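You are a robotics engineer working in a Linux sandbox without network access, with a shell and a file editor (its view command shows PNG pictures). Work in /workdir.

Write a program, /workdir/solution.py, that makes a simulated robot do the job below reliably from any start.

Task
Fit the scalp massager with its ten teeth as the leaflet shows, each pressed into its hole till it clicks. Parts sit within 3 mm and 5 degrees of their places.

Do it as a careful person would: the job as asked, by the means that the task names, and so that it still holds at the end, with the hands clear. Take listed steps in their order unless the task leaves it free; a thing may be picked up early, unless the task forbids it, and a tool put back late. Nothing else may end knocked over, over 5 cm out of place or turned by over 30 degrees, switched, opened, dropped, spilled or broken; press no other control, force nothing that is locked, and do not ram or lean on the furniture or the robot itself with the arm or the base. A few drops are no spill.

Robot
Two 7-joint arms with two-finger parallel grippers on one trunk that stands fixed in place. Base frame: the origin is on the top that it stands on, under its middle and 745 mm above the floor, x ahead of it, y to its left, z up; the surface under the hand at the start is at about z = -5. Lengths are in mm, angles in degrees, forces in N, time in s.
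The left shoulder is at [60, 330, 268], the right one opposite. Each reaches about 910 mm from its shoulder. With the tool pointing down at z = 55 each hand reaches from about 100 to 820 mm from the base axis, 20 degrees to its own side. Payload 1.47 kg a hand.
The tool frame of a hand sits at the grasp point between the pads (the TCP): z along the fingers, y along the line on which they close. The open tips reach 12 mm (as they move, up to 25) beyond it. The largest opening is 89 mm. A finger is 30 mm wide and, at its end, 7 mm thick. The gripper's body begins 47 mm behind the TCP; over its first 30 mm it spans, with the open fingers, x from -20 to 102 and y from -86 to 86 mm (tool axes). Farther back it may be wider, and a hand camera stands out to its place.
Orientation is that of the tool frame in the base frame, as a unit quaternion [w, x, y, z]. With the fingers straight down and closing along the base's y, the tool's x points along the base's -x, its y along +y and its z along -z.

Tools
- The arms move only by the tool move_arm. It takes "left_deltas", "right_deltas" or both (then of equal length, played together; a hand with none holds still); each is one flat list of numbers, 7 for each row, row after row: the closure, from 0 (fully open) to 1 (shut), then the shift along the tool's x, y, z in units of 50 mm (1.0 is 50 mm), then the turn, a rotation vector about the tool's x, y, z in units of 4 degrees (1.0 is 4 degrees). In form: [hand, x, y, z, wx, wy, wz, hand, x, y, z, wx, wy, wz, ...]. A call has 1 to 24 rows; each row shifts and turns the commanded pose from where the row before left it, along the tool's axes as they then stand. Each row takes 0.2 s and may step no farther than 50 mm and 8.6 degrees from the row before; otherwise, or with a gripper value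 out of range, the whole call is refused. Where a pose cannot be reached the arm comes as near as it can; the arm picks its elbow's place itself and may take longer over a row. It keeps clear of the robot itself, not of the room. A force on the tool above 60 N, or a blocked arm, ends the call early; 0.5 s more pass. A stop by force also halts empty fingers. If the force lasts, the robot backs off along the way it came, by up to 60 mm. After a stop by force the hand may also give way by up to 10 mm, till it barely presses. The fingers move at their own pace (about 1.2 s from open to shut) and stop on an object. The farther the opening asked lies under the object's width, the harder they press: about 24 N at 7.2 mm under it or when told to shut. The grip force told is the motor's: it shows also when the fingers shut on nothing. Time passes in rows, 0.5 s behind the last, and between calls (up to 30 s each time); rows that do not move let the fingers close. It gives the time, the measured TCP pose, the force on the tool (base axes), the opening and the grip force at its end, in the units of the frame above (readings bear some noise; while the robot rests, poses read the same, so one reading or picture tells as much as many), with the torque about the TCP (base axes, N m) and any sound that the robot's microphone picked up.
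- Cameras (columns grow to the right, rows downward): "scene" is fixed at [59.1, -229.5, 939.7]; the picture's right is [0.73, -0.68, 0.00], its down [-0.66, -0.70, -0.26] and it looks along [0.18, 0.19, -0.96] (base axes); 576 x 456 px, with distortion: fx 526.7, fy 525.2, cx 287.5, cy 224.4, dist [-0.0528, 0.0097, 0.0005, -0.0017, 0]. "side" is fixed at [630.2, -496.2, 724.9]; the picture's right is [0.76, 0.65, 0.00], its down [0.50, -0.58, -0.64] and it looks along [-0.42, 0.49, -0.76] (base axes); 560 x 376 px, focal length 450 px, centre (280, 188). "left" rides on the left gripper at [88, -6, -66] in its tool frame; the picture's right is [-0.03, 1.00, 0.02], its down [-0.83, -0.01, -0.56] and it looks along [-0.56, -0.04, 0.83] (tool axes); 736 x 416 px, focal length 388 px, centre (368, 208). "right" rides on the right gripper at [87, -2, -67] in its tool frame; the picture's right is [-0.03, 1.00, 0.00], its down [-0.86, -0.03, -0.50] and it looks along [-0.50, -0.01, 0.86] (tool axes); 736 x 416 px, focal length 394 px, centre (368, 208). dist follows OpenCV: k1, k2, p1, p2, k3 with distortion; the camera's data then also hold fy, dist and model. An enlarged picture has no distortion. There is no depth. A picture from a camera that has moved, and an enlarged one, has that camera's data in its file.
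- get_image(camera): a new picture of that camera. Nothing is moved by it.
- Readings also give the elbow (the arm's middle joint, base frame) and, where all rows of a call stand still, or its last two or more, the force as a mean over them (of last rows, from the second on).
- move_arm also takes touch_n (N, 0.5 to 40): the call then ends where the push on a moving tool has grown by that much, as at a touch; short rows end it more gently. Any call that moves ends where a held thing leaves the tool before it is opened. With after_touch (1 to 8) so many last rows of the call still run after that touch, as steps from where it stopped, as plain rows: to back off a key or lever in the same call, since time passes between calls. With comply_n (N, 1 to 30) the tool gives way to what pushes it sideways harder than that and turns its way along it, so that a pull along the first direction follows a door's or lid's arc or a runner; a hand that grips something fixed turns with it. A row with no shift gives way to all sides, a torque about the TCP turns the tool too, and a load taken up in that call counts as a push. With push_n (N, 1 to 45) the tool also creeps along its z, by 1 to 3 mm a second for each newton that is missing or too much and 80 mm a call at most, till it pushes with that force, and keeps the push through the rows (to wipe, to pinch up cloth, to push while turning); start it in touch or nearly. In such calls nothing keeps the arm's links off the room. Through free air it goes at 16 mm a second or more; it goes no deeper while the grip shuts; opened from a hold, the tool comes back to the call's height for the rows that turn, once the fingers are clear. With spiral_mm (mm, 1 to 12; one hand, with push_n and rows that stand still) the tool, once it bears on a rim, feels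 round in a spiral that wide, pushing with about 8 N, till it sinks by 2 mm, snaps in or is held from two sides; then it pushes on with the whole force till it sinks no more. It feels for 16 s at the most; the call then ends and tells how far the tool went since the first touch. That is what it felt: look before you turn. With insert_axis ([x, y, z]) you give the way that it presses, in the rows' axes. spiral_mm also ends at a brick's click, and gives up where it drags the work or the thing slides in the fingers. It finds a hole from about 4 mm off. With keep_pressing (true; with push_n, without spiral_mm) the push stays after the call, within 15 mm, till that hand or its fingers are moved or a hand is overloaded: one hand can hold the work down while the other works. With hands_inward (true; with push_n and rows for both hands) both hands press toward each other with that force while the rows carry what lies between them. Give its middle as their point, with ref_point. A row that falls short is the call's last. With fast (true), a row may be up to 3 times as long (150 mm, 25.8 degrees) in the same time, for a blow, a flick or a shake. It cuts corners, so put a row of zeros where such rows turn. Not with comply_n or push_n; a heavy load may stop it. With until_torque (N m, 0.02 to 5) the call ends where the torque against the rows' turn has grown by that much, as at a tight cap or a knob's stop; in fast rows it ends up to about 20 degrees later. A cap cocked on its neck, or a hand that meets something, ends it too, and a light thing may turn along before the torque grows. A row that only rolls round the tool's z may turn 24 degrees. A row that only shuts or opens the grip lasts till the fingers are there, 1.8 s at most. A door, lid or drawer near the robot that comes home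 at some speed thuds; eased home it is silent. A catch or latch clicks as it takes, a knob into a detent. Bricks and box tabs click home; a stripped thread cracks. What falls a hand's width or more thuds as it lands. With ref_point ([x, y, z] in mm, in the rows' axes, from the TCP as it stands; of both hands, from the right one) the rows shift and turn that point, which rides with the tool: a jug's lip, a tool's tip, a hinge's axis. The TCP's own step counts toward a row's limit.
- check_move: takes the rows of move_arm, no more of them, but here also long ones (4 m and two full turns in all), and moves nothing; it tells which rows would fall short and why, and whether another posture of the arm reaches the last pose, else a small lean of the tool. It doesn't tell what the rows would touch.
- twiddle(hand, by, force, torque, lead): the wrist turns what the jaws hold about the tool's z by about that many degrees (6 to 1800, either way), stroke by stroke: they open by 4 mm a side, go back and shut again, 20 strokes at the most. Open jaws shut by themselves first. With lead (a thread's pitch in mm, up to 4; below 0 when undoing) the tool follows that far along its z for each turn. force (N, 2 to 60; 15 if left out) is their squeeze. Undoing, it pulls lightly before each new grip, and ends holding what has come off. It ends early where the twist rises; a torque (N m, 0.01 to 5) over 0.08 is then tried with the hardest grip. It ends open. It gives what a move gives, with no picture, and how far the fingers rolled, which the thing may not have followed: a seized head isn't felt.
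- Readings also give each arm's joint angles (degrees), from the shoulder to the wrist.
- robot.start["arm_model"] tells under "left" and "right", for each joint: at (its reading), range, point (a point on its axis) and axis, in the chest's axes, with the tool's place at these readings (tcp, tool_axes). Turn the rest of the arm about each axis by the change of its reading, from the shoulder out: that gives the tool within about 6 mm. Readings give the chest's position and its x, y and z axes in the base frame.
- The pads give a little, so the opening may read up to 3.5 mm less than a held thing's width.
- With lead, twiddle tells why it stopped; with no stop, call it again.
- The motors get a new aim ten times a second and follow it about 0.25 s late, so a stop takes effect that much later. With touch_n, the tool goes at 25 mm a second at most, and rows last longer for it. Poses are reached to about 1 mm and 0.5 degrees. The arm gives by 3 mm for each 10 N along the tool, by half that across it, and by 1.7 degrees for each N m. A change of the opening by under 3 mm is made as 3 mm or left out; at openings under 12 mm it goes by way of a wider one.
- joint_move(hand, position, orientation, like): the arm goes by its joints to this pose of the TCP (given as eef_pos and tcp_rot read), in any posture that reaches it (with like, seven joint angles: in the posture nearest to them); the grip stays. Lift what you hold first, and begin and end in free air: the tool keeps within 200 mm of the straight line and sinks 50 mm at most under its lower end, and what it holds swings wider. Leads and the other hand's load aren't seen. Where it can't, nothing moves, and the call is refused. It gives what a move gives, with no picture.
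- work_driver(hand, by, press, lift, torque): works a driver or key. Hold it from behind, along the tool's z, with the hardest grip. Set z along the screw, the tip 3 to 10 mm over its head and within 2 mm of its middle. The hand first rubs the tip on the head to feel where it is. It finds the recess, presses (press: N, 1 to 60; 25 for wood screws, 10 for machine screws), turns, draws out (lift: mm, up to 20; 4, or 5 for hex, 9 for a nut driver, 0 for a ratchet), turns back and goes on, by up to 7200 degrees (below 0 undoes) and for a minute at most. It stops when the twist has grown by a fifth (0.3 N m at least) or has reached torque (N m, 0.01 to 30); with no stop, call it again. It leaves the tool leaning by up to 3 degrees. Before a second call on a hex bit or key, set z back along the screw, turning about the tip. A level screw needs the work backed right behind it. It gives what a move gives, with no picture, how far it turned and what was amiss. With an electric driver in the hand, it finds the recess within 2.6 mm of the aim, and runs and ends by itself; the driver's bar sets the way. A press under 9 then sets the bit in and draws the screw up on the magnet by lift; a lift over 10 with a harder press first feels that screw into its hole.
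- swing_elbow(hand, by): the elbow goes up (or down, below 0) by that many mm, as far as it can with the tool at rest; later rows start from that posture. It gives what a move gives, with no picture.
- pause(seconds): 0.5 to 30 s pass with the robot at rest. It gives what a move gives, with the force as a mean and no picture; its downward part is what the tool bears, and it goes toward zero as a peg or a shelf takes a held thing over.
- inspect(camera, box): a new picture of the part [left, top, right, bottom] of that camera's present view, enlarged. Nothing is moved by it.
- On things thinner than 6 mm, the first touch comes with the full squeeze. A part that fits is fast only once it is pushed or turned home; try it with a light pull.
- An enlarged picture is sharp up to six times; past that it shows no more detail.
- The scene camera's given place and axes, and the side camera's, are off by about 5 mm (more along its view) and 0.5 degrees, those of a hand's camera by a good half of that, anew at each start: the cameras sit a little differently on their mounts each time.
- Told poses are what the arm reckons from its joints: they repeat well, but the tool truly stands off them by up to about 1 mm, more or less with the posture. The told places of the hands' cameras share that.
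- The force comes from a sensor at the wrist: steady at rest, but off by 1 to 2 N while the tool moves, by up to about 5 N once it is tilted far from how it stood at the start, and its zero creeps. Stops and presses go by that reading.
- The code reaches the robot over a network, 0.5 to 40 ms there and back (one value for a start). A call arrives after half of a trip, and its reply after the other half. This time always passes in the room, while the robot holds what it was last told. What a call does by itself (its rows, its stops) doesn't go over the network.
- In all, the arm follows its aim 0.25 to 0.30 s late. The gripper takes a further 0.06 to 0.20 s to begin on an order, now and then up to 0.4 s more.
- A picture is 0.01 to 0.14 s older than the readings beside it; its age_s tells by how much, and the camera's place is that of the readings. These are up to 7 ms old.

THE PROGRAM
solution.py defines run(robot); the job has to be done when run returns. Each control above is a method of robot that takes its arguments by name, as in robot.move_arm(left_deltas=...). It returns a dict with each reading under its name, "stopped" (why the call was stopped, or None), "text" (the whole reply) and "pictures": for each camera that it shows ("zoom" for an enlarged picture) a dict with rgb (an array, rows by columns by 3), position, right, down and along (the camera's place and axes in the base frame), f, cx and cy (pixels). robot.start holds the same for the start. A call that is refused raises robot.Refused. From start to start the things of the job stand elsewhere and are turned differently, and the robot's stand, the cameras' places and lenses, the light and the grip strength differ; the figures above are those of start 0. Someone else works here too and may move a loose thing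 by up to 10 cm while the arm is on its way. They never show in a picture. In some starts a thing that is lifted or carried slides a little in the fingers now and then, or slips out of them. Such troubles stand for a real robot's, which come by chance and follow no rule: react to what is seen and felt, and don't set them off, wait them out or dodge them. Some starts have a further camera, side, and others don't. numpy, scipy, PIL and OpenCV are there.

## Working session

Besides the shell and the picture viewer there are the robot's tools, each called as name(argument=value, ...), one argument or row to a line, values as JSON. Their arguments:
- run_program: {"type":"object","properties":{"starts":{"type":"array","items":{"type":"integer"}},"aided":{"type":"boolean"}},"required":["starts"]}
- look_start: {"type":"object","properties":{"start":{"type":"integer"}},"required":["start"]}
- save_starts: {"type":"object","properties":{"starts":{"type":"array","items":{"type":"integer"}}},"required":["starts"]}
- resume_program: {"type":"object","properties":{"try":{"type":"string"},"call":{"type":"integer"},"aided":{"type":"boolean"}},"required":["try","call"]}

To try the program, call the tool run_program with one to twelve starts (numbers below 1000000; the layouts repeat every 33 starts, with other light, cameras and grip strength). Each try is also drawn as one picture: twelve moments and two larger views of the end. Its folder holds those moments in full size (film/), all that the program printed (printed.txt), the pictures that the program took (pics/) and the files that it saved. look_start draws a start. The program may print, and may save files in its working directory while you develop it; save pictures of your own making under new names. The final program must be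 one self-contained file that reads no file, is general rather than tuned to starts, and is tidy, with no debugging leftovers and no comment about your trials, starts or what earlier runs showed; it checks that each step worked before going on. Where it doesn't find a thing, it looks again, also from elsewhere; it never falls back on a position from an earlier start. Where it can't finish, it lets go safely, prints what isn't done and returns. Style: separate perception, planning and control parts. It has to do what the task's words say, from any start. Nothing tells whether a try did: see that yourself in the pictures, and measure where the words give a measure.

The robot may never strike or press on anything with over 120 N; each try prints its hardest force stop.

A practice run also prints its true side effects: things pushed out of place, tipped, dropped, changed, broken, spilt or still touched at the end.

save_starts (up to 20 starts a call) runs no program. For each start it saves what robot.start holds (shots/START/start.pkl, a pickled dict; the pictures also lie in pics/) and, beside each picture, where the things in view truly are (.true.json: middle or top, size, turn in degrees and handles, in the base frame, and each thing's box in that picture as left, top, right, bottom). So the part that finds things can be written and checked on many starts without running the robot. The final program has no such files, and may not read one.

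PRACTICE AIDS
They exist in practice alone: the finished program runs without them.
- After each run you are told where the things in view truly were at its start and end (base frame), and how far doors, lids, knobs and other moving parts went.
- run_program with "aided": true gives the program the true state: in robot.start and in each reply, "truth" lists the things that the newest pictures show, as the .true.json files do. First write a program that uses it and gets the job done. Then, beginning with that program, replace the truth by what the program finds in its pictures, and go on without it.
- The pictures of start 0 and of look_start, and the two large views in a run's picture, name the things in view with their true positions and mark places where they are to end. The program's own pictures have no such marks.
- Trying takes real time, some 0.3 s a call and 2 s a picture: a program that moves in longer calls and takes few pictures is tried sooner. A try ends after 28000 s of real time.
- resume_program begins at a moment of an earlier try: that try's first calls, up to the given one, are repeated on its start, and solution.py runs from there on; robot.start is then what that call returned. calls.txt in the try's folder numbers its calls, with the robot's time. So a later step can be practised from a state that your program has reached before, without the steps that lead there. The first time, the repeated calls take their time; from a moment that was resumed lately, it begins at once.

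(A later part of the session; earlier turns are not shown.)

```bash
cd /workdir && cat src/60_rig.py src/70_job.py dev/tail.py dev/build.sh
```

```text
# ======================================================================
# Control: the arms, grippers and cameras
# ======================================================================

HANDS = ("left", "right")


class Setback(Exception):
    """A step did not work; the job looks again and tries anew."""


class Rig:
    """The robot's controls in terms of poses, with the newest readings."""

    def __init__(self, robot):
        self.robot, self.reading = robot, robot.start
        self.closure = {hand: float(np.clip(1 - self.opening(hand) / FULL_OPENING, 0, 1))
                        for hand in HANDS}
        self.lenses = {name: View(picture) for name, picture in robot.start["pictures"].items()}
        self.mounts = {hand: self.tool(hand).relative(self.lenses[hand].camera) for hand in HANDS}
        self.mount_errors = {hand: [] for hand in HANDS}
        self.whites = {}
        self.clicks = 0

    # ---- readings

    def tool(self, hand):
        w, x, y, z = self.reading[hand + "_tcp_rot"]
        return Frame(self.reading[hand + "_eef_pos"], Rotation.from_quat([x, y, z, w]).as_matrix())

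    def pose(self, hand):
        return pose_of(self.tool(hand))

    def joints(self, hand):
        return np.array(self.reading[hand + "_joint angles"], float)

    def opening(self, hand):
        return float(self.reading[hand + "_grip_width"])

    def force(self, hand):
        return np.array(self.reading[hand + "_contact_force"], float)

    def call(self, control, **arguments):
        """Use one of the robot's controls, counting the clicks that are heard."""
        try:
            reply = getattr(self.robot, control)(**arguments)
        except self.robot.Refused as refusal:
            raise Setback(f"{control} was refused ({refusal})") from refusal
        sound = str(reply.get("heard", ""))
        self.clicks += "snap" in sound or "click" in sound
        return reply

    # ---- cameras

    def view(self, camera, picture, whole):
        """A picture as a view: colour cast and mounting error removed, fingers masked."""
        view = View(picture)
        if camera in HANDS:
            view.tool = view.camera.carry(self.mounts[camera].relative(Frame(np.zeros(3))))
            errors = self.mount_errors[camera]
            if whole and self.opening(camera) > FULL_OPENING - 0.5:
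                fit = fit_fingers(view)
                errors.append((fit.support, view.tool.into(fit.frame.origin)))
                note("fingers", camera, *errors[-1])
            if errors:
                best = max(support for support, _ in errors)
                error = np.median([e for support, e in errors if support > best - 0.1], 0)
                view.camera = Frame(view.camera.origin - view.tool.axes @ error, view.camera.axes)
            fingers = [view.tool.out(corners(box)) for box in hand_boxes(self.opening(camera))[:4]]
            view.blocked = view.cover(fingers, 2)
        if whole:
            self.whites.setdefault(camera, []).append(white_balance(view))
        view.white = np.median(self.whites[camera][-3:], 0)
        return view

    def picture(self, camera):
        reply = self.call("get_image", camera=camera)
        return self.view(camera, reply["pictures"][camera], True)

    def close_up(self, camera, points, margin):
        """An enlarged picture of the points with a margin (mm); None if out of sight."""
        lens = self.lenses[camera]
        if camera in HANDS:
            lens.camera = self.tool(camera).carry(self.mounts[camera])
        pixels = lens.project(points)
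        border = margin * lens.pixels_per_mm(np.mean(points, 0))
        low = np.clip(pixels.min(0) - border, 0, lens.size)
        high = np.clip(pixels.max(0) + border, 0, lens.size)
        if np.any(high - low < 4):
            return None
        size = lens.size * np.clip(np.max((high - low) / lens.size), 1 / 5.5, 1)
        low = np.clip((low + high - size) / 2, 0, lens.size - size)
        reply = self.call("inspect", camera=camera, box=[int(v) for v in (*low, *low + size)])
        return self.view(camera, reply["pictures"]["zoom"], False)

    # ---- moves

    def rows(self, hand, path):
        """Rows that lead along a path whose first pose is the present one."""
        axes = pose_axes(path)
        shifts = (np.diff(path[:, :3], axis=0)[:, None] @ axes[:-1])[:, 0]
        turns = Rotation.from_matrix(np.swapaxes(axes[:-1], 1, 2) @ axes[1:]).as_rotvec(degrees=True)
        return np.c_[np.full(len(shifts), self.closure[hand]), shifts / 50, turns / 4]

    def still(self, hand, count=1):
        return np.tile([self.closure[hand], 0, 0, 0, 0, 0, 0], (count, 1))

    def play(self, hand, rows, **options):
        """Run rows; gives the reason if they were stopped."""
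        for first in range(0, len(rows), 24):
            deltas = {hand + "_deltas": [float(v) for v in rows[first:first + 24].ravel()]}
            self.reading = self.call("move_arm", **deltas, **options)
            if self.reading["stopped"]:
                return self.reading["stopped"]
        return None

    def in_reach(self, hand, path):
        spacing = 1.0
        while len(thinned(path, 60 * spacing, 20 * spacing)) > 25:
            spacing *= 1.25
        rows = self.rows(hand, thinned(path, 60 * spacing, 20 * spacing))
        reply = self.call("check_move", **{hand + "_deltas": [float(v) for v in rows.ravel()]})
        return "fall short" not in reply["text"]

    def follow(self, hand, path):
        """Travel through free air."""
        stopped = self.play(hand, np.vstack([self.rows(hand, thinned(path, 42, 8.2)), self.still(hand)]))
        if stopped:
            raise Setback(f"the {hand} arm was stopped on its way ({stopped})")
        if np.linalg.norm(self.tool(hand).origin - path[-1, :3]) > 6:
            raise Setback(f"the {hand} arm fell short of its goal")

    def go_straight(self, hand, goal):
        start = self.pose(hand)
        start[3] = goal[3] + wrap(start[3] - goal[3])
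        self.follow(hand, line_of_poses(start, goal, 25, 4))

    def shift(self, hand, by, spacing=10.0, **options):
        """Shift the commanded pose, also under load; gives the reason of a stop."""
        start = self.pose(hand)
        path = line_of_poses(start, start + np.r_[by, 0, 0, 0], spacing, 4)
        return self.play(hand, self.rows(hand, path), **options)

    def lower(self, hand, goal, force, spacing=1.0):
        """Line up over a point and sink gently to it; True if something is met before."""
        start = self.pose(hand)
        way = start[2] - goal[2]
        if way <= 0:
            return False
        over = start + np.r_[0.7 * (goal[:2] - start[:2]), -min(way, 0.5), 0, 0, 0]
        down = line_of_poses(over, raised(over, goal[2] - over[2]), max(spacing, way / 22.5), 4)
        return bool(self.play(hand, self.rows(hand, np.vstack([start, down])), touch_n=force))

    def set_opening(self, hand, opening):
        closure = float(np.clip(1 - opening / FULL_OPENING, 0, 1))
        if abs(closure - self.closure[hand]) > 0.005:
            self.closure[hand] = closure
            self.play(hand, self.still(hand))


def thinned(path, spacing, turn):
    """As few of a path's poses as keep its corners and the steps within the limits."""
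    moves = np.diff(path, axis=0)
    path = path[np.r_[True, np.linalg.norm(moves, axis=1) > 1e-6]] if len(path) > 2 else path
    moves = np.diff(path, axis=0)
    kept = [0]
    for i in range(1, len(path) - 1):
        ahead = path[i + 1] - path[kept[-1]]
        if (np.linalg.norm(ahead[:3]) > spacing or abs(ahead[3]) + np.linalg.norm(ahead[4:]) > turn
                or unit(moves[i - 1]) @ unit(moves[i]) < 0.8):
            kept.append(i)
    return path[kept + [len(path) - 1]]


# ======================================================================
# Control: moving about and looking round
# ======================================================================

@dataclass
class Load:
    """A tooth in a hand: the pick that took it, and how it sits now in the tool frame."""
    pick: Pick
    held: Tooth
    width: float


class Workplace:
    """Moves the hands safely and keeps the scene up to date."""

    def __init__(self, robot):
        self.rig, self.scene = Rig(robot), Scene()
        chest = np.array(robot.start["chest position"], float)
        self.arms = {hand: Arm(hand, robot.start["arm_model"][hand], chest) for hand in HANDS}
        self.planner = Planner(self.arms, self.scene)
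        self.load = None
        self.mishaps = []

    def held(self, hand):
        return self.load.held if self.load and self.load.pick.hand == hand else None

    def carried(self):
        """The tooth in the hand, if any, in the base frame."""
        if self.load is None:
            return []
        held = self.load.held
        return [Tooth(held.kind, self.rig.tool(self.load.pick.hand).carry(held.frame))]

    # ---- moving about

    def travel(self, hand, goal, sink=0.0):
        """Go to a pose if a clear route leads there and the arm can sink on from it."""
        rig = self.rig
        routes = self.planner.routes(hand, rig.pose(hand), rig.joints(hand), goal,
                                     rig.opening(hand), self.held(hand))
        for path in itertools.islice(routes, 4):
            if rig.in_reach(hand, np.vstack([path, raised(path[-1], -sink)])):
                rig.follow(hand, path)
                return True
        return False

    def make_way(self, hand, goal):
        """Park the other arm if it stands where this one is going."""
        rig, arm, other = self.rig, self.arms[hand], HANDS[hand == "left"]
        postures = np.linspace(rig.joints(hand), arm.solve(goal[None])[0][0], 4)[1:]
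        busy = arm.skeleton(postures)[:, 6:].reshape(-1, 3)
        gap = self.planner.arms_gap(other, rig.joints(other), busy)
        if gap < 240:
            for place in self.in_turn(self.planner.parking(other, rig.joints(other), busy), 5):
                joints = self.arms[other].solve(place.pose[None])[0][0]
                if self.planner.arms_gap(other, joints, busy) < gap + 15 or self.travel(other, place.pose):
                    return

    def in_turn(self, options, count):
        """The cheapest options, shunning those like the ones that were tried or went wrong."""
        costs = np.array([option.cost for option in options])
        for mishap in self.mishaps if options else ():
            costs += 1.5 * resemblance(options, mishap)
        for _ in range(min(count, len(options))):
            best = int(np.argmin(costs))
            yield options[best]
            costs += 1.5 * resemblance(options, options[best])
            costs[best] = np.inf

    def reach(self, options, hover=0.0):
        """Bring a hand above the best option that can be reached; gives it, or None."""
        rig = self.rig
        for option in self.in_turn(options, 14):
            hand, goal = option.hand, raised(option.pose, hover)
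            note("option", type(option).__name__, hand, option.cost, option.pose, option.opening, getattr(option, "pinch", ""), getattr(option, "upright", ""))
            self.make_way(hand, goal)
            if option.opening is not None and option.opening < rig.opening(hand):
                rig.set_opening(hand, option.opening)
            if self.travel(hand, goal, hover):
                if option.opening is not None:
                    rig.set_opening(hand, option.opening)
                return option
        return None

    def aim(self, point, distance, slant, hands=HANDS, unlike=None):
        """Bring a hand's camera to bear on a point; gives the hand, or None."""
        rig = self.rig
        hands = [self.load.pick.hand] if self.load else hands
        option = self.reach([option for hand in hands for option in self.planner.viewpoints(
            hand, rig.joints(hand), rig.mounts[hand], point, distance, slant, self.held(hand), unlike)])
        return option and option.hand

    def overview(self, point, distance=330):
        """A hand and its whole picture from above a point; both None if out of reach."""
        hand = self.aim(np.r_[point[:2], self.scene.table], distance, 8)
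        if hand is None:
            return None, None
        if not self.held(hand):
            self.rig.set_opening(hand, FULL_OPENING)
        return hand, self.rig.picture(hand)

    def fixed_views(self):
        return [self.rig.picture(camera) for camera in self.rig.lenses if camera not in HANDS]

    # ---- the first look

    def survey(self):
        """Find the massager, the leaflet, the racks and the loose teeth."""
        rig, scene = self.rig, self.scene
        views = {camera: rig.view(camera, picture, True)
                 for camera, picture in rig.robot.start["pictures"].items()}
        for attempt in range(4):
            score, frame = max((spot_massager(view, scene, (320, 0), 640, 5)
                                for view in views.values()), key=lambda found: found[0])
            scene.massager = Holder(frame, HOLES, MASSAGER_BOXES)
            figures, scene.leaflet = spot_leaflet(list(views.values()), scene)
            note("first", score, frame.origin, figures)
            if score > 0.45 and figures > 0.4:
                break
            self.step_aside(attempt)
            views = {camera: rig.picture(camera) for camera in views}
        else:
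            raise Setback("the massager and its leaflet are not in sight")
        self.find_massager(measure=True)
        self.find_racks()
        self.find_loose_teeth([rack.frame.origin for rack in scene.racks])

    def step_aside(self, attempt):
        """Draw both hands back high over the table, to see past them and from elsewhere."""
        for hand, arm in self.arms.items():
            start = self.rig.pose(hand)
            high = raised(start, max(370 - start[2], 0))
            swing = arm.side * (20 if attempt % 2 else -20)
            there = arm.shoulder + 280 * heading(arm.azimuth(start) + swing)
            back = np.r_[there[:2], high[2], high[3] + swing, high[4:]]
            path = np.vstack([line_of_poses(start, high, 10, 3), line_of_poses(high, back, 10, 3)])
            if self.rig.in_reach(hand, path):
                self.rig.follow(hand, path)

    # ---- the massager

    def find_massager(self, measure=False):
        """Find the massager from above; measure also takes its height and size."""
        scene, massager = self.scene, self.scene.massager
        last = massager.frame
        for offset in ((-15, 0, 0), (-90, 60, 0), (60, -60, 0)):
            hand, view = self.overview(last.out(offset), 270)
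            if view is None:
                continue
            _, massager.frame = spot_massager(view, scene, last.origin, 300, 2.5)
            free = freedoms(3 * LEVEL, [2 * UP], 0.04 * measure)
            fit = fit_holder([view], massager, free, self.carried(), starts=400)
            note("massager", fit.frame.origin, fit.frame.yaw, fit.frame.scale, fit.parts)
< truncated lines 328-425 >
....count > 80:
            self.scene.loose.append(Tooth(guess.kind, fit.frame))
        note("confirm", fit and (Tooth(guess.kind, fit.frame).middle, bearing(fit.frame.axis), fit.support, fit.count))

    def refind(self, holder):
        """Look again for a holder that is not where or as it was."""
        if holder is self.scene.massager:
            self.find_massager()
            return
        self.scene.racks.remove(holder)
        self.find_rack(holder.frame.origin)
        if len(self.scene.racks) < 2:
            self.find_racks()


# ======================================================================
# Control: the job
# ======================================================================

TOUCH_FORCE = 2.5
PRESS_FORCE = 52.0
ATTEMPTS = 14


class Job(Workplace):
    """Takes the teeth one by one, stands each in its hole and presses it home."""

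    def __init__(self, robot):
        super().__init__(robot)
        self.clicked = set()

    def fit(self, kind, hole):
        """Fit one hole, trying again after setbacks; True once its tooth is home."""
        for _ in range(ATTEMPTS):
            try:
                if hole not in self.scene.massager.filled:
                    self.advance(kind, hole)
                if hole in self.scene.massager.filled:
                    self.press(hole)
                    self.mishaps.clear()
                    return True
            except Setback as setback:
                print(f"Hole {hole[1]} of the {hole[0]} row: {setback}.")
        return False

    def advance(self, kind, hole):
        """Bring a tooth one move nearer to standing in its hole."""
        massager = self.scene.massager
        self.check_load()
        if self.load is None:
            self.take(kind, hole)
        if not (self.load.pick.upright and self.stand_in(massager, hole)):
            self.put_aside(hole)

    # ---- taking a tooth

    def take(self, kind, hole):
        scene = self.scene
        if self.missing(kind) > 0:
            self.find_loose_teeth([scene.massager.frame.origin] + [rack.frame.origin for rack in scene.racks])
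        pick = self.reach([pick for tooth in scene.loose if tooth.kind == kind
                           for pick in self.planner.lying_picks(tooth, scene.massager, hole)], 38)
        if pick:
            return self.take_lying(pick)
        slots = {rack.seated(slot): (rack, slot) for rack in scene.racks
                 for slot in rack.filled if rack.filled[slot] == kind}
        pick = slots and self.reach(self.planner.standing_picks(list(slots), scene.massager, hole), 38)
        if not pick:
            raise Setback(f"no {kind} tooth is in reach")
        return self.take_standing(pick, *slots[pick.tooth])

    def take_standing(self, pick, rack, slot):
        rig, hand = self.rig, pick.hand
        if self.sight_holder(hand, rack, slot):
            tooth = rack.seated(slot)
            pick.pose = pick.pose + np.r_[tooth.middle - pick.tooth.middle, 0, 0, 0]
            pick.tooth = tooth
            rig.go_straight(hand, raised(pick.pose, 22))
            blocked = rig.lower(hand, pick.pose, 2 * TOUCH_FORCE, 4)
            if not blocked and self.grip(pick, 2 * TOOTH_RADIUS * self.scene.scale):
                del rack.filled[slot]
                return self.lift()
            self.mishaps.append(pick)
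            rig.shift(hand, 36 * UP)
        self.refind(rack)
        raise Setback("the tooth in the rack is not where it was")

    def take_lying(self, pick):
        rig, scene, hand = self.rig, self.scene, pick.hand
        scene.loose.remove(pick.tooth)
        view = rig.close_up(hand, pick.tooth.balls()[:, :3], 14)
        fit = view and fit_lying_tooth(view, pick.tooth, 2.0, scene.teeth())
        note("lying", fit and (Tooth(pick.tooth.kind, fit.frame).middle, bearing(fit.frame.axis), fit.support, fit.count))
        if not fit or fit.support < 0.5 or fit.frame.axis @ pick.tooth.frame.axis < 0.95:
            raise Setback("the loose tooth is not where it was")
        tooth = Tooth(pick.tooth.kind, fit.frame)
        turn = rotation(UP * wrap(bearing(tooth.frame.axis) - bearing(pick.tooth.frame.axis)))
        pick.pose = pose_of(Frame(tooth.middle, turn).carry(Frame(-pick.tooth.middle)).carry(
            frame_of(pick.pose)))
        pick.tooth = tooth
        rig.go_straight(hand, raised(pick.pose, 26))
        if not rig.lower(hand, raised(pick.pose, 4), 2 * TOUCH_FORCE, 3):
            rig.lower(hand, raised(pick.pose, -3), TOUCH_FORCE, 0.6)
        note("ground", rig.pose(hand)[2] - pick.pose[2], rig.force(hand))
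        if rig.pose(hand)[2] - pick.pose[2] < 2.5:
            endwise = abs(pick.held.frame.axis[1]) > 0.7
            width = tooth.length if endwise else 2 * TOOTH_RADIUS * scene.scale
            rig.shift(hand, (1.0 + max(tip_reach(width) - tip_reach(pick.opening), 0)) * UP)
            if self.grip(pick, width):
                return self.lift()
        self.mishaps.append(pick)
        rig.shift(hand, 40 * UP)
        raise Setback("the fingers did not get the loose tooth")

    def grip(self, pick, width):
        """Shut the fingers; they open again unless they hold something of that width."""
        rig, hand = self.rig, pick.hand
        rig.set_opening(hand, 0)
        note("grip", rig.opening(hand), width, rig.force(hand), (rig.pose(hand) - pick.pose)[:3])
        if abs(rig.opening(hand) + PAD_GIVE - width) > 2.5:
            rig.set_opening(hand, pick.opening)
            return False
        pick.pose = rig.pose(hand)
        self.load = Load(pick, pick.held, rig.opening(hand))
        return True

    def lift(self):
        self.rig.shift(self.load.pick.hand, 24 * UP, 6)
        self.check_load()

    def check_load(self):
        """Make sure that the tooth is still between the fingers."""
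        if self.load and self.rig.opening(self.load.pick.hand) < 0.6 * self.load.width:
            self.load = None
            raise Setback("the tooth slipped out of the fingers")

    def measure_load(self):
        """See how the tooth sits in the fingers now."""
        self.check_load()
        load, hand = self.load, self.load.pick.hand
        view = self.rig.close_up(hand, self.carried()[0].balls()[:, :3], 11)
        fit = fit_held_tooth(view, load.held, load.pick.pinch)
        frame = view.tool.relative(fit.frame)
        note("held", frame.origin, frame.origin - load.held.frame.origin, turn_between(load.held.frame.axis, frame.axis), fit.support, fit.count)
        if fit.support > 0.4:
            load.held = Tooth(load.held.kind, frame)

    # ---- putting it down

    def stand_in(self, holder, hole):
        """Stand the held tooth in a hole and let go; False if no pose allows it."""
        rig, hand = self.rig, self.load.pick.hand
        tallest = max([0] + [TOOTH_LENGTH[kind] - PEG_LENGTH for kind in holder.filled.values()])
        option = self.reach(self.planner.options(
            hand, rig.joints(hand), *self.planner.insertions(self.load.held, holder, hole)),
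            (tallest + FREE_DEPTH) * self.scene.scale + 22)
        if option is None:
            return False

        def above(height):
            return upright_poses(self.load.held, holder.mouth(hole) + height * UP, option.pose[3])[0]

        clicks = rig.clicks
        self.measure_load()
        self.expect_holder(hand, holder, hole)
        for aside in np.vstack([np.zeros((2, 3)), 1.4 * heading([0, 180, 90, 270])]):
            rig.go_straight(hand, above(13))
            self.measure_load()
            self.expect_holder(hand, holder, hole)
            mouth = above(0) + np.r_[aside, 0, 0, 0]
            rig.go_straight(hand, raised(mouth, 3))
            depth = self.feel_down(hand, mouth)
            self.check_load()
            if 4.5 < depth < PEG_LENGTH * self.scene.scale + 2.5:
                rig.set_opening(hand, RELEASE_OPENING)
                holder.filled[hole], self.load = self.load.held.kind, None
                if holder is self.scene.massager and rig.clicks > clicks:
                    self.clicked.add(hole)
                rig.shift(hand, 40 * UP)
                return True
            rig.shift(hand, (depth + 4) * UP)
        self.mishaps.append(option)
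        raise Setback("the peg did not find its hole")

    def feel_down(self, hand, mouth):
        """Sink from a hole's mouth until the peg stops; gives how deep it got."""
        rig, depth = self.rig, -np.inf
        bottom = raised(mouth, -PEG_LENGTH * self.scene.scale - 4)
        for _ in range(3):
            rig.lower(hand, bottom, TOUCH_FORCE + 1)
            before, depth = depth, mouth[2] - rig.pose(hand)[2]
            note("depth", depth, rig.force(hand), (rig.pose(hand) - mouth)[:2])
            if depth > 5.5 or depth < max(before, 0) + 0.7:
                break
            bottom[:2] = rig.pose(hand)[:2]
        return depth

    def put_aside(self, hole):
        """Stand the held tooth in a rack, or else lay it on the table."""
        if self.load.pick.upright:
            for rack in self.scene.racks:
                if any(slot not in rack.filled and self.stand_in(rack, slot) for slot in rack.holes):
                    return
        self.lay_down(hole)

    def lay_down(self, hole):
        """Lay the held tooth on the table, where it can be taken at a slant."""
        rig, load, hand = self.rig, self.load, self.load.pick.hand
        lean = rotation(-load.pick.pose[3] * UP) @ np.r_[load.pick.pose[4:], 0]
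        axis = rotation(lean) @ FINGERS_DOWN @ load.held.frame.axis
        lean += turn_between(axis, unit(axis * [1, 1, 0]))
        opening = load.width + 12
        option = self.reach(self.planner.resting_places(
            hand, rig.joints(hand), load.held, lean, opening, self.scene.massager, hole), 25)
        if option is None:
            raise Setback("there is no place to lay the tooth down")
        self.check_load()
        if not rig.lower(hand, raised(option.pose, 8), TOUCH_FORCE, 3):
            rig.lower(hand, raised(option.pose, -4), TOUCH_FORCE, 0.7)
        rig.shift(hand, 0.6 * UP)
        tooth = self.carried()[0]
        rig.set_opening(hand, opening)
        self.load = None
        rig.shift(hand, 40 * UP)
        self.confirm_loose_tooth(hand, self.scene.lying(tooth.kind, tooth.middle, bearing(tooth.frame.axis)))
        self.find_loose_teeth([tooth.middle])

    # ---- pressing it home

    def press(self, hole):
        """Press on a standing tooth with the shut finger tips until it clicks."""
        rig, massager = self.rig, self.scene.massager
        tooth = massager.seated(hole)
        option = self.reach([option for hand in HANDS
                             for option in self.planner.presses(hand, rig.joints(hand), tooth)], 28)
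        if option is None:
            raise Setback("the tooth's top is out of reach")
        hand = option.hand
        self.expect_holder(hand, massager, hole)
        top = option.pose + np.r_[massager.seated(hole).middle - tooth.middle, 0, 0, 0]
        rig.go_straight(hand, raised(top, 12))
        rest, clicks = rig.force(hand), rig.clicks
        touched = rig.lower(hand, raised(top, -4), TOUCH_FORCE)
        note("top", touched, (rig.pose(hand) - top)[:3])
        found = touched and rig.pose(hand)[2] - top[2] < 6
        proud = self.push(hand, top, rest, clicks) if found else np.inf
        rig.shift(hand, 28 * UP)
        if not found:
            del massager.filled[hole]
            self.refind(massager)
            raise Setback("the tooth does not stand in its hole")
        if rig.clicks > clicks:
            self.clicked.add(hole)
        elif hole not in self.clicked:
            self.mishaps.append(option)
            raise Setback("the tooth did not click")

    def push(self, hand, top, rest, clicks):
        """Push down in steps, against the arm's sideways give, until a click or the full force."""
        rig, pushed = self.rig, np.zeros(3)
        for _ in range(24):
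            force = rig.force(hand) - rest
            note("  F", force, rig.pose(hand)[:3] - top[:3], rig.clicks - clicks)
            if rig.clicks > clicks or force[2] > PRESS_FORCE - 3 or rig.pose(hand)[2] < top[2] - 6:
                break
            depth = min(2.5, 0.3 * (PRESS_FORCE - force[2]))
            drift = rig.pose(hand)[:2] - top[:2] - 0.15 * force[:2]
            step = np.r_[pushed[:2] * depth / (4 - pushed[2]) - 0.6 * drift, -depth]
            rig.shift(hand, step)
            pushed += step
        proud = rig.pose(hand)[2] - top[2]
        rig.shift(hand, -pushed, 4)
        return proud


def run(robot):
    job = Job(robot)
    job.survey()
    for kind, holes in LEAFLET_STEPS:
        for hole in holes:
            if not job.fit(kind, hole):
                return


# DEV
import time as _time, pickle as _pickle, traceback as _tb
_LOG = open("log.txt", "w") if __name__ != "sol" else None
_N = [0]
def _fmt(v):
    if isinstance(v, np.ndarray) and v.ndim == 0: v = float(v)
    if isinstance(v, (np.ndarray, list, tuple)): return "[" + " ".join(_fmt(x) for x in v) + "]"
    if isinstance(v, (float, np.floating)): return "%.1f" % v if abs(v) > 1.2 else "%.3g" % round(v, 3)
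    return str(v)
def note(*a):
    print("#%d" % _N[0], *[_fmt(x) for x in a], file=_LOG, flush=True)
_print = print
def print(*a, **k):
    if "file" not in k and _LOG: _print("#%d !!" % _N[0], *a, file=_LOG, flush=True)
    _print(*a, **k)
class _Spy:
    def __init__(s, r): s._r = r; s.start = r.start; s.Refused = r.Refused; s.calls = [("start", {}, {k: v for k, v in r.start.items() if k != "pictures"})]
    def __getattr__(s, n):
        def f(**k):
            r = getattr(s._r, n)(**k); _N[0] += 1
            s.calls.append((n, k, {a: b for a, b in r.items() if a != "pictures"}))
            if n == "check_move" and "short" in r["text"]: note("  check", r["text"][:150])
            if r.get("heard"): note("  heard", r["heard"])
            if r.get("stopped") and "as much as was asked" not in r["stopped"]: note("  stopped", r["stopped"])
            return r
        return f
_view = Rig.view
_VIEWS = {}
def _spyview(self, camera, picture, whole):
    v = _view(self, camera, picture, whole)
    if _LOG:
        _VIEWS[_N[0], camera] = _pickle.dumps(dict(pic={k: x for k, x in picture.items() if k != "rgb"}, origin=v.camera.origin, white=v.white, tool=v.tool and (v.tool.origin, v.tool.axes), opening=camera in HANDS and self.opening(camera)))
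        cv2.imwrite("v%03d_%s.png" % (_N[0], camera), picture["rgb"][..., ::-1])
    return v
Rig.view = _spyview
_run = run
def run(robot):
    spy = _Spy(robot); t = _time.time()
    try: _run(spy)
    except Exception: note(_tb.format_exc()); raise
    finally:
        note("real", _time.time() - t, "cpu", _time.process_time())
        _pickle.dump((spy.calls, _VIEWS), open("calls.pkl", "wb"))
cd /workdir; cat src/[0-9]*.py dev/tail.py > dev/sol.py; cp dev/sol.py solution.py
```

```bash
cd /workdir && sed -n 140,275p src/70_job.py
```

```text
    # ---- the massager

    def find_massager(self, measure=False):
        """Find the massager from above; measure also takes its height and size."""
        scene, massager = self.scene, self.scene.massager
        last = massager.frame
        for offset in ((-15, 0, 0), (-90, 60, 0), (60, -60, 0)):
            hand, view = self.overview(last.out(offset), 270)
            if view is None:
                continue
            _, massager.frame = spot_massager(view, scene, last.origin, 300, 2.5)
            free = freedoms(3 * LEVEL, [2 * UP], 0.04 * measure)
            fit = fit_holder([view], massager, free, self.carried(), starts=400)
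            note("massager", fit.frame.origin, fit.frame.yaw, fit.frame.scale, fit.parts)
            massager.frame = fit.frame
            if fit.support > 0.4 and (not measure or self.measure_massager(hand)):
                scene.mat = spot_mat(view, scene)
                return
        massager.frame = last
        raise Setback("the massager was not found")

    def measure_massager(self, hand):
        """Take the table's height and the size of all parts from two close views."""
        scene, massager = self.scene, self.scene.massager
        head, views = massager.frame.out([-46, 0, 0]), []
        for _ in range(2):
            if self.aim(head, 180, 20, [hand], views[0].camera.origin if views else None) is None:
                return False
            views.append(self.rig.close_up(hand, massager.corners()[0], 8))
        free = freedoms(2 * LEVEL, [0.7 * UP], 0.02)
        massager.frame = fit_holder(views[:1], massager, free, starts=400).frame
        along_sight = np.r_[0.03 * (massager.frame.origin - views[0].camera.origin), 0, 0, 0, 0.03]
        fit = fit_holder(views, massager, np.vstack([0.25 * free, along_sight]), starts=400)
        note("measured", fit.frame.origin, fit.frame.yaw, fit.frame.scale, fit.parts)
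        if min(fit.parts[1::2]) < 0.25:
            return False
        massager.frame, scene.scale = fit.frame, fit.frame.scale
        scene.table = fit.frame.origin[2] - (MASSAGER_HEIGHT + MAT_HEIGHT) * scene.scale
        return True

    def sight_holder(self, hand, holder, hole, slack=2.0):
        """Measure a holder round one hole from where the hand is; False if it is not there."""
        points = np.vstack([holder.mouth(hole), holder.seated(hole, "short").below_top(0)])
        view = self.rig.close_up(hand, points, 24)
        if view is None:
            return False
        others = self.carried() + self.scene.loose
        turn = pivots(Tooth("short", holder.frame), holder.mouth(hole), [0.5 * slack * UP])
        fit = fit_holder([view], holder, np.vstack([freedoms([*slack * LEVEL, 0.6 * UP]), turn]), others)
        note("sight", hole, fit.frame.out(holder.holes[hole]), fit.frame.out(holder.holes[hole]) - holder.mouth(hole), fit.parts, fit.count)
        if fit.support < 0.42 or fit.count < 40:
            return False
        holder.frame = fit.frame
        return True

    def expect_holder(self, hand, holder, hole):
        if not self.sight_holder(hand, holder, hole):
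            self.refind(holder)
            raise Setback("the hole is not where it was")

    # ---- racks and loose teeth

    def find_racks(self):
        """Look for racks until two are known: where the fixed cameras hint, then beside the mat."""
        scene, work = self.scene, self.scene.massager.frame
        hints = [frame.origin for view in self.fixed_views()
                 for frame in spot_racks(view, scene, work.origin, 400, 4)]
        hints += list(work.out([(x, y, 0) for y in (0, 100, -100) for x in (-210, 210)]))
        for hint in hints:
            if len(scene.racks) < 2 and not self.near_rack(hint, 130):
                self.find_rack(hint)

    def near_rack(self, point, distance):
        return any(np.linalg.norm((rack.frame.origin - point)[:2]) < distance for rack in self.scene.racks)

    def find_rack(self, hint):
        scene = self.scene
        hand = self.aim(hint, 260, 28)
        if hand is None:
            return
        if not self.held(hand):
            self.rig.set_opening(hand, FULL_OPENING)
        for frame in spot_racks(self.rig.picture(hand), scene, hint, 240, 2):
            if len(scene.racks) < 2 and not self.near_rack(frame.origin, 70):
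                view = self.rig.close_up(hand, frame.out(corners(((-65, -40, -19), (65, 40, 30)))), 10)
                rack = view and identify_rack(view, frame, scene, self.carried())
                scene.racks += [rack] if rack else []

    def missing(self, kind):
        """How many teeth of a kind are not accounted for."""
        needed = sum(len(holes) for step_kind, holes in LEAFLET_STEPS if step_kind == kind)
        return needed - sum(tooth.kind == kind for tooth in self.scene.teeth() + self.carried())

    def find_loose_teeth(self, places):
        """Look down on one place after another until all ten teeth are accounted for."""
        scene = self.scene
        feet = [frame.out(corners(box)) for frame, box in self.planner.plates]
        for place in places:
            kinds = [kind for kind in TOOTH_LENGTH if self.missing(kind) > 0]
            hand, view = self.overview(place) if kinds else (None, None)
            for kind in kinds if view else ():
                for guess in spot_loose_teeth(view, scene, place, kind, feet if kind == "long" else []):
                    if self.missing(kind) > 0:
                        self.confirm_loose_tooth(hand, guess)

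    def confirm_loose_tooth(self, hand, guess):
        known = self.scene.teeth()
        if any(np.linalg.norm(tooth.middle - guess.middle) < 9 for tooth in known):
            return
        view = self.rig.close_up(hand, guess.balls()[:, :3], 18)
        fit = view and fit_lying_tooth(view, guess, 2.5, known)
        if fit and fit.support > 0.5 and fit.count > 80:
            self.scene.loose.append(Tooth(guess.kind, fit.frame))
        note("confirm", fit and (Tooth(guess.kind, fit.frame).middle, bearing(fit.frame.axis), fit.support, fit.count))

    def refind(self, holder):
        """Look again for a holder that is not where or as it was."""
        if holder is self.scene.massager:
            self.find_massager()
            return
        self.scene.racks.remove(holder)
        self.find_rack(holder.frame.origin)
        if len(self.scene.racks) < 2:
            self.find_racks()


# ======================================================================
# Control: the job
# ======================================================================

TOUCH_FORCE = 2.5
PRESS_FORCE = 52.0
ATTEMPTS = 14


class Job(Workplace):
```

```bash
cd /workdir && cat src/20_view.py src/30_find.py
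```

```text
# ======================================================================
# Perception: pictures and outline fitting
# ======================================================================

class View:
    """One picture with its camera."""

    def __init__(self, picture):
        self.rgb = np.asarray(picture["rgb"], np.float32)
        self.size = np.array(self.rgb.shape[1::-1])
        self.camera = Frame(picture["position"], np.column_stack(
            [picture["right"], picture["down"], picture["along"]]))
        self.focal = np.array([picture["f"], picture.get("fy") or picture["f"]], float)
        self.centre = np.array([picture["cx"], picture["cy"]], float) - 0.5
        self.distortion = picture.get("dist")
        self.blocked = np.zeros(self.rgb.shape[:2], np.uint8)
        self.white = np.ones(3)
        self.tool = None

    def project(self, points):
        p = self.camera.into(points)
        depth = np.maximum(p[..., 2], 1.0)
        x, y = p[..., 0] / depth, p[..., 1] / depth
        if self.distortion is not None:
            k1, k2, p1, p2, k3 = self.distortion
            r = np.minimum(x * x + y * y, 2.0)
            g = 1 + r * (k1 + r * (k2 + r * k3))
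            x, y = (x * g + 2 * p1 * x * y + p2 * (r + 2 * x * x),
                    y * g + p1 * (r + 2 * y * y) + 2 * p2 * x * y)
        return np.clip(np.stack([x, y], -1) * self.focal + self.centre, -2e4, 2e4)

    def pixels_per_mm(self, point):
        return self.focal[0] / max(self.camera.into(point)[2], 1.0)

    def cover(self, solids, margin=0):
        """Mask of the pixels that convex solids (point sets) take up."""
        mask = np.zeros_like(self.blocked)
        for solid in solids:
            if self.camera.into(solid)[:, 2].max() > 20:
                hull = cv2.convexHull(np.round(self.project(solid)).astype(np.int32))
                cv2.fillConvexPoly(mask, hull, 1)
                if margin:
                    cv2.polylines(mask, [hull], True, 1, 2 * int(math.ceil(margin)))
        return mask

    def sees(self, pixels, mask=None):
        """Which pixel positions lie in the picture and are not masked."""
        mask = self.blocked if mask is None else mask
        index = np.round(pixels).astype(int)
        inside = np.all((index >= 2) & (index < self.size - 2), -1)
        index = np.clip(index, 0, self.size - 1)
        return inside & (mask[index[..., 1], index[..., 0]] == 0)

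    def sample(self, pixels, blur=0.0):
        """White-balanced colours at a two-dimensional array of pixel positions."""
        rgb = cv2.GaussianBlur(self.rgb, (0, 0), blur) if blur > 0.3 else self.rgb
        colours = cv2.remap(rgb, pixels.astype(np.float32), None, cv2.INTER_LINEAR,
                            borderMode=cv2.BORDER_REPLICATE)
        return colours / self.white.astype(np.float32)


@dataclass
class Contour:
    """Points of a model's outline in one view, in the model's own frame.

    The tangents run clockwise in the picture; contrast is the colour direction
    in which the inside differs from the outside, or zero if that is unknown.
    """
    view: View
    points: np.ndarray
    tangents: np.ndarray
    contrast: np.ndarray
    mask: np.ndarray


def silhouette(view, frame, solids, spacing, contrast, mask):
    """The outline of a union of convex solids, sampled every spacing mm."""
    hulls = []
    for solid in solids:
        pixels = view.project(frame.out(solid)).astype(np.float32)
        order = cv2.convexHull(pixels, returnPoints=False).ravel()
        order = np.append(order, order[0])
        hulls.append((solid[order], pixels[order]))
    step = max(spacing * view.pixels_per_mm(frame.origin), 2.0)
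    points, tangents = [], []
    for solid, pixels in hulls:
        length = np.append(0, np.cumsum(np.linalg.norm(np.diff(pixels, axis=0), axis=1)))
        at = np.arange(step / 2, length[-1], max(step, length[-1] / 400))
        side = np.searchsorted(length, at) - 1
        share = (at - length[side]) / (length[side + 1] - length[side])
        tangent = solid[side + 1] - solid[side]
        point = solid[side] + share[:, None] * tangent
        seen = view.project(frame.out(point))
        keep = view.sees(seen, mask)
        for _, other in hulls:
            if other is not pixels:
                keep &= np.array([cv2.pointPolygonTest(other, tuple(p), True) < -1.5
                                  for p in seen], bool)
        points.append(point[keep])
        tangents.append(unit(tangent[keep]))
    return Contour(view, np.vstack(points), np.vstack(tangents), contrast, mask)


def edges_across(contour, pixels, normals, reach):
    """Offsets (px) and strengths (0 to 1) of the clearest edges on each normal."""
    offsets = np.arange(-reach, reach + 1.0)
    line = pixels[:, None] + offsets[None, :, None] * normals[:, None]
    beside = normals[:, None, ::-1] * [1, -1]
    strips = np.array([contour.view.sample(line + k * beside) for k in (-2, -1, 0, 1, 2)])
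    colour = ndimage.gaussian_filter1d(strips.mean(0), 1.1, axis=1)
    slope = np.gradient(colour, axis=1)
    slant = ndimage.gaussian_filter1d(strips[3:].mean(0) - strips[:2].mean(0), 1.1, axis=1) / 3
    steep = np.linalg.norm(slope @ EDGE_COLOURS, axis=-1)
    clear = (steep - 0.7 * np.linalg.norm(slant @ EDGE_COLOURS, axis=-1)) / (colour.mean(-1) + 25)
    clear = np.maximum(clear, 0) ** 2
    strength = clear / (clear + FAINT_EDGE ** 2)
    strength *= np.where(slope @ contour.contrast > 0, 0.25, 1.0)
    strength *= contour.view.sees(line, contour.mask)
    before, here, after = steep[:, :-2], steep[:, 1:-1], steep[:, 2:]
    strength = strength[:, 1:-1] * ((here > before) & (here >= after))
    where = offsets[1:-1] + np.clip(
        0.5 * (after - before) / np.maximum(2 * here - before - after, 1e-6), -1, 1)
    best = np.argsort(-strength, axis=1)[:, :6]
    return np.take_along_axis(where, best, 1), np.take_along_axis(strength, best, 1)


@dataclass
class Fit:
    frame: Frame
    support: float      # share of the visible outline that lies on a clear edge
    parts: list         # the same for each contour
    count: int          # number of outline points in sight


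def fit_outline(outline, guess, free, starts=150):
    """Move a model within its freedoms until its outline lies on picture edges.

    outline(frame) gives the model's contours. The first round tries many
    starting points on a linearised model; the later ones polish the best.
    """
    state = np.zeros(len(free))
    fit = Fit(guess, 0.0, [], 0)
    for spread, tries in ((1.0, starts), (0.2, starts // 5 + 1), (0.0, 1)):
        frame = guess.moved(state @ free)
        nudged = [guess.moved((state + 0.01 * e) @ free) for e in np.eye(len(free))]
        slopes, places, strengths, widths, owner = [], [], [], [], []
        contours = outline(frame)
        for index, c in enumerate(contours):
            if len(c.points) == 0:
                continue
            pixels = c.view.project(frame.out(c.points))
            ahead = c.view.project(frame.out(c.points + 0.05 * c.tangents))
            normals = unit(ahead - pixels)[:, ::-1] * [1, -1]
            slope = np.stack([np.sum((c.view.project(f.out(c.points)) - pixels) * normals, 1)
                              for f in nudged], 1) / 0.01
            reach = int(min(7 + 2.2 * spread * np.linalg.norm(slope, axis=1).max(), 160))
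            place, strength = edges_across(c, pixels, normals, reach)
            slopes.append(slope)
            places.append(place)
            strengths.append(strength)
            widths += [0.7 + 0.08 * c.view.pixels_per_mm(frame.origin)] * len(pixels)
            owner += [index] * len(pixels)
        if len(owner) < 12:
            return Fit(guess, 0.0, [0.0] * len(contours), len(owner))
        slope, place, strength = np.vstack(slopes), np.vstack(places), np.vstack(strengths)
        width, owner = np.array(widths), np.array(owner)
        steps = spread * np.random.default_rng(0).normal(size=(tries, len(free)))
        steps[0] = 0
        loose = spread * np.linalg.norm(slope, axis=1)
        for slack in (0.3, 0.2, 0.12, 0.06, 0.03, 0.0, 0.0, 0.0):
            sigma = width + slack * loose
            miss = (place - (steps @ slope.T)[..., None]) / sigma[:, None]
            match = strength * np.exp(-0.5 * miss ** 2)
            nearest = match.argmax(-1)
            match = match.max(-1)
            weighted = (0.2 * match / sigma ** 2)[:, None, :] * slope.T
            target = place[np.arange(len(place)), nearest]
            steps = np.linalg.solve(weighted @ slope + np.eye(len(free)),
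                                    weighted @ target[..., None] - state[:, None])[..., 0]
        best = np.argmax(match.mean(1) - 0.004 * np.sum((state + steps) ** 2, 1))
        state = state + steps[best]
        parts = [float(match[best][owner == i].mean()) if np.any(owner == i) else 0.0
                 for i in range(len(contours))]
        fit = Fit(guess.moved(state @ free), float(match[best].mean()), parts, len(owner))
    return fit


# ======================================================================
# Perception: finding things by their colour and shape
# ======================================================================

def tints(colours):
    """Log ratios red to green and green to blue, and log brightness."""
    log = np.log(colours + 6.0)
    return log[..., 0] - log[..., 1], log[..., 1] - log[..., 2], log.mean(-1)


def ramp(value, zero, one):
    return np.clip((value - zero) / (one - zero), 0, 1).astype(np.float32)


def white_balance(view):
    """The camera's colour cast, from the commonest tint: that of the grey table."""
    log = np.log(cv2.blur(view.rgb, (5, 5))[::6, ::6][view.blocked[::6, ::6] == 0] + 1.0)
    log = log[log.mean(1) >= np.percentile(log.mean(1), 15)]
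    tint = log - log.mean(1, keepdims=True)
    mode = np.median(tint, 0)
    for width in (0.1, 0.06, 0.04, 0.04):
        mode = np.average(tint, 0, np.exp(-np.sum((tint - mode) ** 2, 1) / width ** 2) + 1e-12)
    return np.exp(mode)


def woodiness(colours):
    red, yellow, _ = tints(colours)
    return ramp(red + yellow, 0.2, 0.45) * ramp(yellow, 0.05, 0.16) * ramp(red, -0.02, 0.08)


def greenness(colours):
    red, yellow, _ = tints(colours)
    return ramp(red, -0.14, -0.3) * ramp(yellow, -0.3, -0.15)


class TopView:
    """A picture redrawn on a level plane; rows run along y and columns along x."""

    def __init__(self, view, centre, half, step):
        span = np.arange(-half, half + step / 2, step)
        self.step = step
        self.points = np.stack([*np.meshgrid(span, span), np.zeros((len(span),) * 2)], -1) + centre
        self.pixels = view.project(self.points)
        self.seen = view.sees(self.pixels)
        self.colours = view.sample(self.pixels, min(0.4 * step * view.pixels_per_mm(centre), 3))

    def stencil(self, yaw, box, inner=None):
        """Averaging kernel for a rectangle turned by yaw, less any inner ones."""
        low, high = np.array(box)[:, :2]
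        radius = int(np.hypot(*np.maximum(-low, high)) / self.step) + 1
        span = np.arange(-radius, radius + 1) * self.step
        local = np.stack(np.meshgrid(span, span), -1) @ rotation(UP * yaw)[:2, :2]
        kernel = np.all((local >= low) & (local <= high), -1)
        for low, high in inner or ():
            kernel &= ~np.all((local >= low[:2]) & (local <= high[:2]), -1)
        return (kernel / max(kernel.sum(), 1)).astype(np.float32)

    def mean(self, values, yaw, box, inner=None):
        return cv2.filter2D(values.astype(np.float32), -1, self.stencil(yaw, box, inner),
                            borderType=cv2.BORDER_CONSTANT)

    def peaks(self, score_at, yaws, count, apart):
        """The best (score, point, yaw) of a score map that depends on the yaw."""
        scores = np.array([score_at(yaw) for yaw in yaws])
        best, found = scores.max(0), []
        for _ in range(count):
            row, column = np.unravel_index(best.argmax(), best.shape)
            point = self.points[row, column]
            found.append((float(best[row, column]), point, yaws[scores[:, row, column].argmax()]))
            best[np.linalg.norm(self.points - point, axis=-1) < apart] = -9
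        return found


def leaflet_solids(scene):
    return [scene.leaflet.out(corners(LEAFLET_BOX))] if scene.leaflet else []


def spot_massager(view, scene, centre, half, step):
    """Score and rough frame of the best paddle of wood, on green if possible."""
    height = scene.table + (MASSAGER_HEIGHT + MAT_HEIGHT) * scene.scale
    top = TopView(view, [centre[0], centre[1], height - 7], half, step)
    wood, green = woodiness(top.colours) * top.seen, greenness(top.colours) * top.seen
    head, handle, around, *clear = scene.scale * np.array([
        ((-100, -22), (12, 22)), ((20, -11), (100, 11)), ((-120, -44), (120, 44)),
        ((-110, -28), (26, 28)), ((26, -17), (110, 17))])

    def score_at(yaw):
        return (0.35 * top.mean(wood - green, yaw, head) + 0.25 * top.mean(wood - green, yaw, handle)
                + top.mean(0.4 * green - 0.8 * wood, yaw, around, clear))

    score, point, yaw = top.peaks(score_at, np.arange(-180, 180, 4), 1, 0)[0]
    return score, Frame.flat(point[0], point[1], height, yaw, scene.scale)


def spot_mat(view, scene):
    """(frame, box) of the green mat, or None."""
    height = scene.table + MAT_HEIGHT * scene.scale
    top = TopView(view, [*scene.massager.frame.origin[:2], height], 240, 1.0)
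    green = cv2.morphologyEx(np.uint8((greenness(top.colours) > 0.5) & top.seen),
                             cv2.MORPH_OPEN, np.ones((7, 7)))
    _, labels, stats, _ = cv2.connectedComponentsWithStats(green)
    green = (labels > 0) & (stats[labels, cv2.CC_STAT_AREA] > 1200)
    if green.sum() < 6000:
        return None
    (x, y), (length, width), yaw = cv2.minAreaRect(top.points[green][:, :2].astype(np.float32))
    return Frame.flat(x, y, height, yaw), ((-length / 2, -width / 2, -5), (length / 2, width / 2, 0))


def spot_racks(view, scene, centre, half, step):
    """Rough frames of rack-sized wooden blocks, the clearest first."""
    height = scene.table + RACK_HEIGHT * scene.scale
    top = TopView(view, [centre[0], centre[1], height - 8], half, step)
    known = view.cover(leaflet_solids(scene) + scene.massager.corners())
    wood = woodiness(top.colours) * view.sees(top.pixels, known | view.blocked)
    inside, edge, around = (scene.scale * np.array([(-62 - d, -37 - d), (62 + d, 37 + d)])
                            for d in (0, 6, 20))
    found = top.peaks(lambda yaw: top.mean(wood, yaw, inside) - top.mean(wood, yaw, around, [edge]),
                      np.arange(0, 180, 4), 2, 100)
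    return [Frame.flat(point[0], point[1], height, yaw, scene.scale)
            for score, point, yaw in found if score > 0.4]


def spot_leaflet(views, scene):
    """Score and frame of the leaflet, from the pattern of its brown figures."""
    marks = (LEAFLET_FIGURES[:, None] + [(-22, 3, 0), (0, 0, 0), (22, -4, 0)]).reshape(-1, 3)
    blank = (LEAFLET_FIGURES[:, None] + [(-20, -28, 0), (15, -32, 0), (36, 30, 0)]).reshape(-1, 3)
    lean = rotation([LEAFLET_SLOPE, 0, 0])
    pattern = np.vstack([marks, blank]) @ lean.T
    maps = []
    for view in views:
        red, yellow, _ = tints(cv2.blur(view.rgb, (3, 3)) / view.white)
        maps.append(ramp(red + yellow, 0.12, 0.4) * ramp(red, -0.02, 0.08) * (view.blocked == 0))

    def scores(states, blur):
        turned = pattern @ np.swapaxes(rotation(states[:, 2:3] * UP), 1, 2)
        points = turned * states[:, 3, None, None] + np.c_[
            states[:, :2], np.full(len(states), scene.table)][:, None]
        total = np.zeros(len(states))
        for view, brown in zip(views, maps):
            pixels = view.project(points)
            size = view.focal[0] / np.linalg.norm(points.mean((0, 1)) - view.camera.origin)
            value = cv2.remap(cv2.GaussianBlur(brown, (0, 0), blur * size),
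                              pixels.astype(np.float32), None, cv2.INTER_LINEAR)
            figures = value.reshape(len(states), 2, -1, 3).mean(-1)
            total += np.sqrt(np.maximum(figures[:, 0] - figures[:, 1], 0)).mean(1)
        return total

    paddle = scene.massager.frame
    x, y, yaw = grid(np.arange(-300, 301, 14), np.arange(-300, 301, 14), np.arange(-60, 61, 6))
    facing = paddle.yaw if wrap(paddle.yaw) < 0 else paddle.yaw - 180
    states = np.c_[x + paddle.origin[0], y + paddle.origin[1], yaw + facing, np.ones(len(x))]
    states = states[np.sum(np.c_[x, y] * heading(yaw + facing + 90)[:, :2], 1) > 30]
    noise = np.random.default_rng(0).normal(size=(100, 1, 4)) * [7, 7, 2.5, 0.03]
    for blur, spread in ((8, 1.0), (6, 0.7), (5, 0.4), (5, 0.2)):
        best = states[np.argsort(-scores(states, blur))[:20]]
        states = (best + spread * noise).reshape(-1, 4)
        states[:, 3] = np.clip(states[:, 3], 0.9, 1.1)
    score = scores(states, 5)
    x, y, yaw, scale = states[score.argmax()]
    return float(score.max()), Frame.flat(x, y, scene.table, yaw, scale).carry(Frame([0, 0, 0], lean))
```

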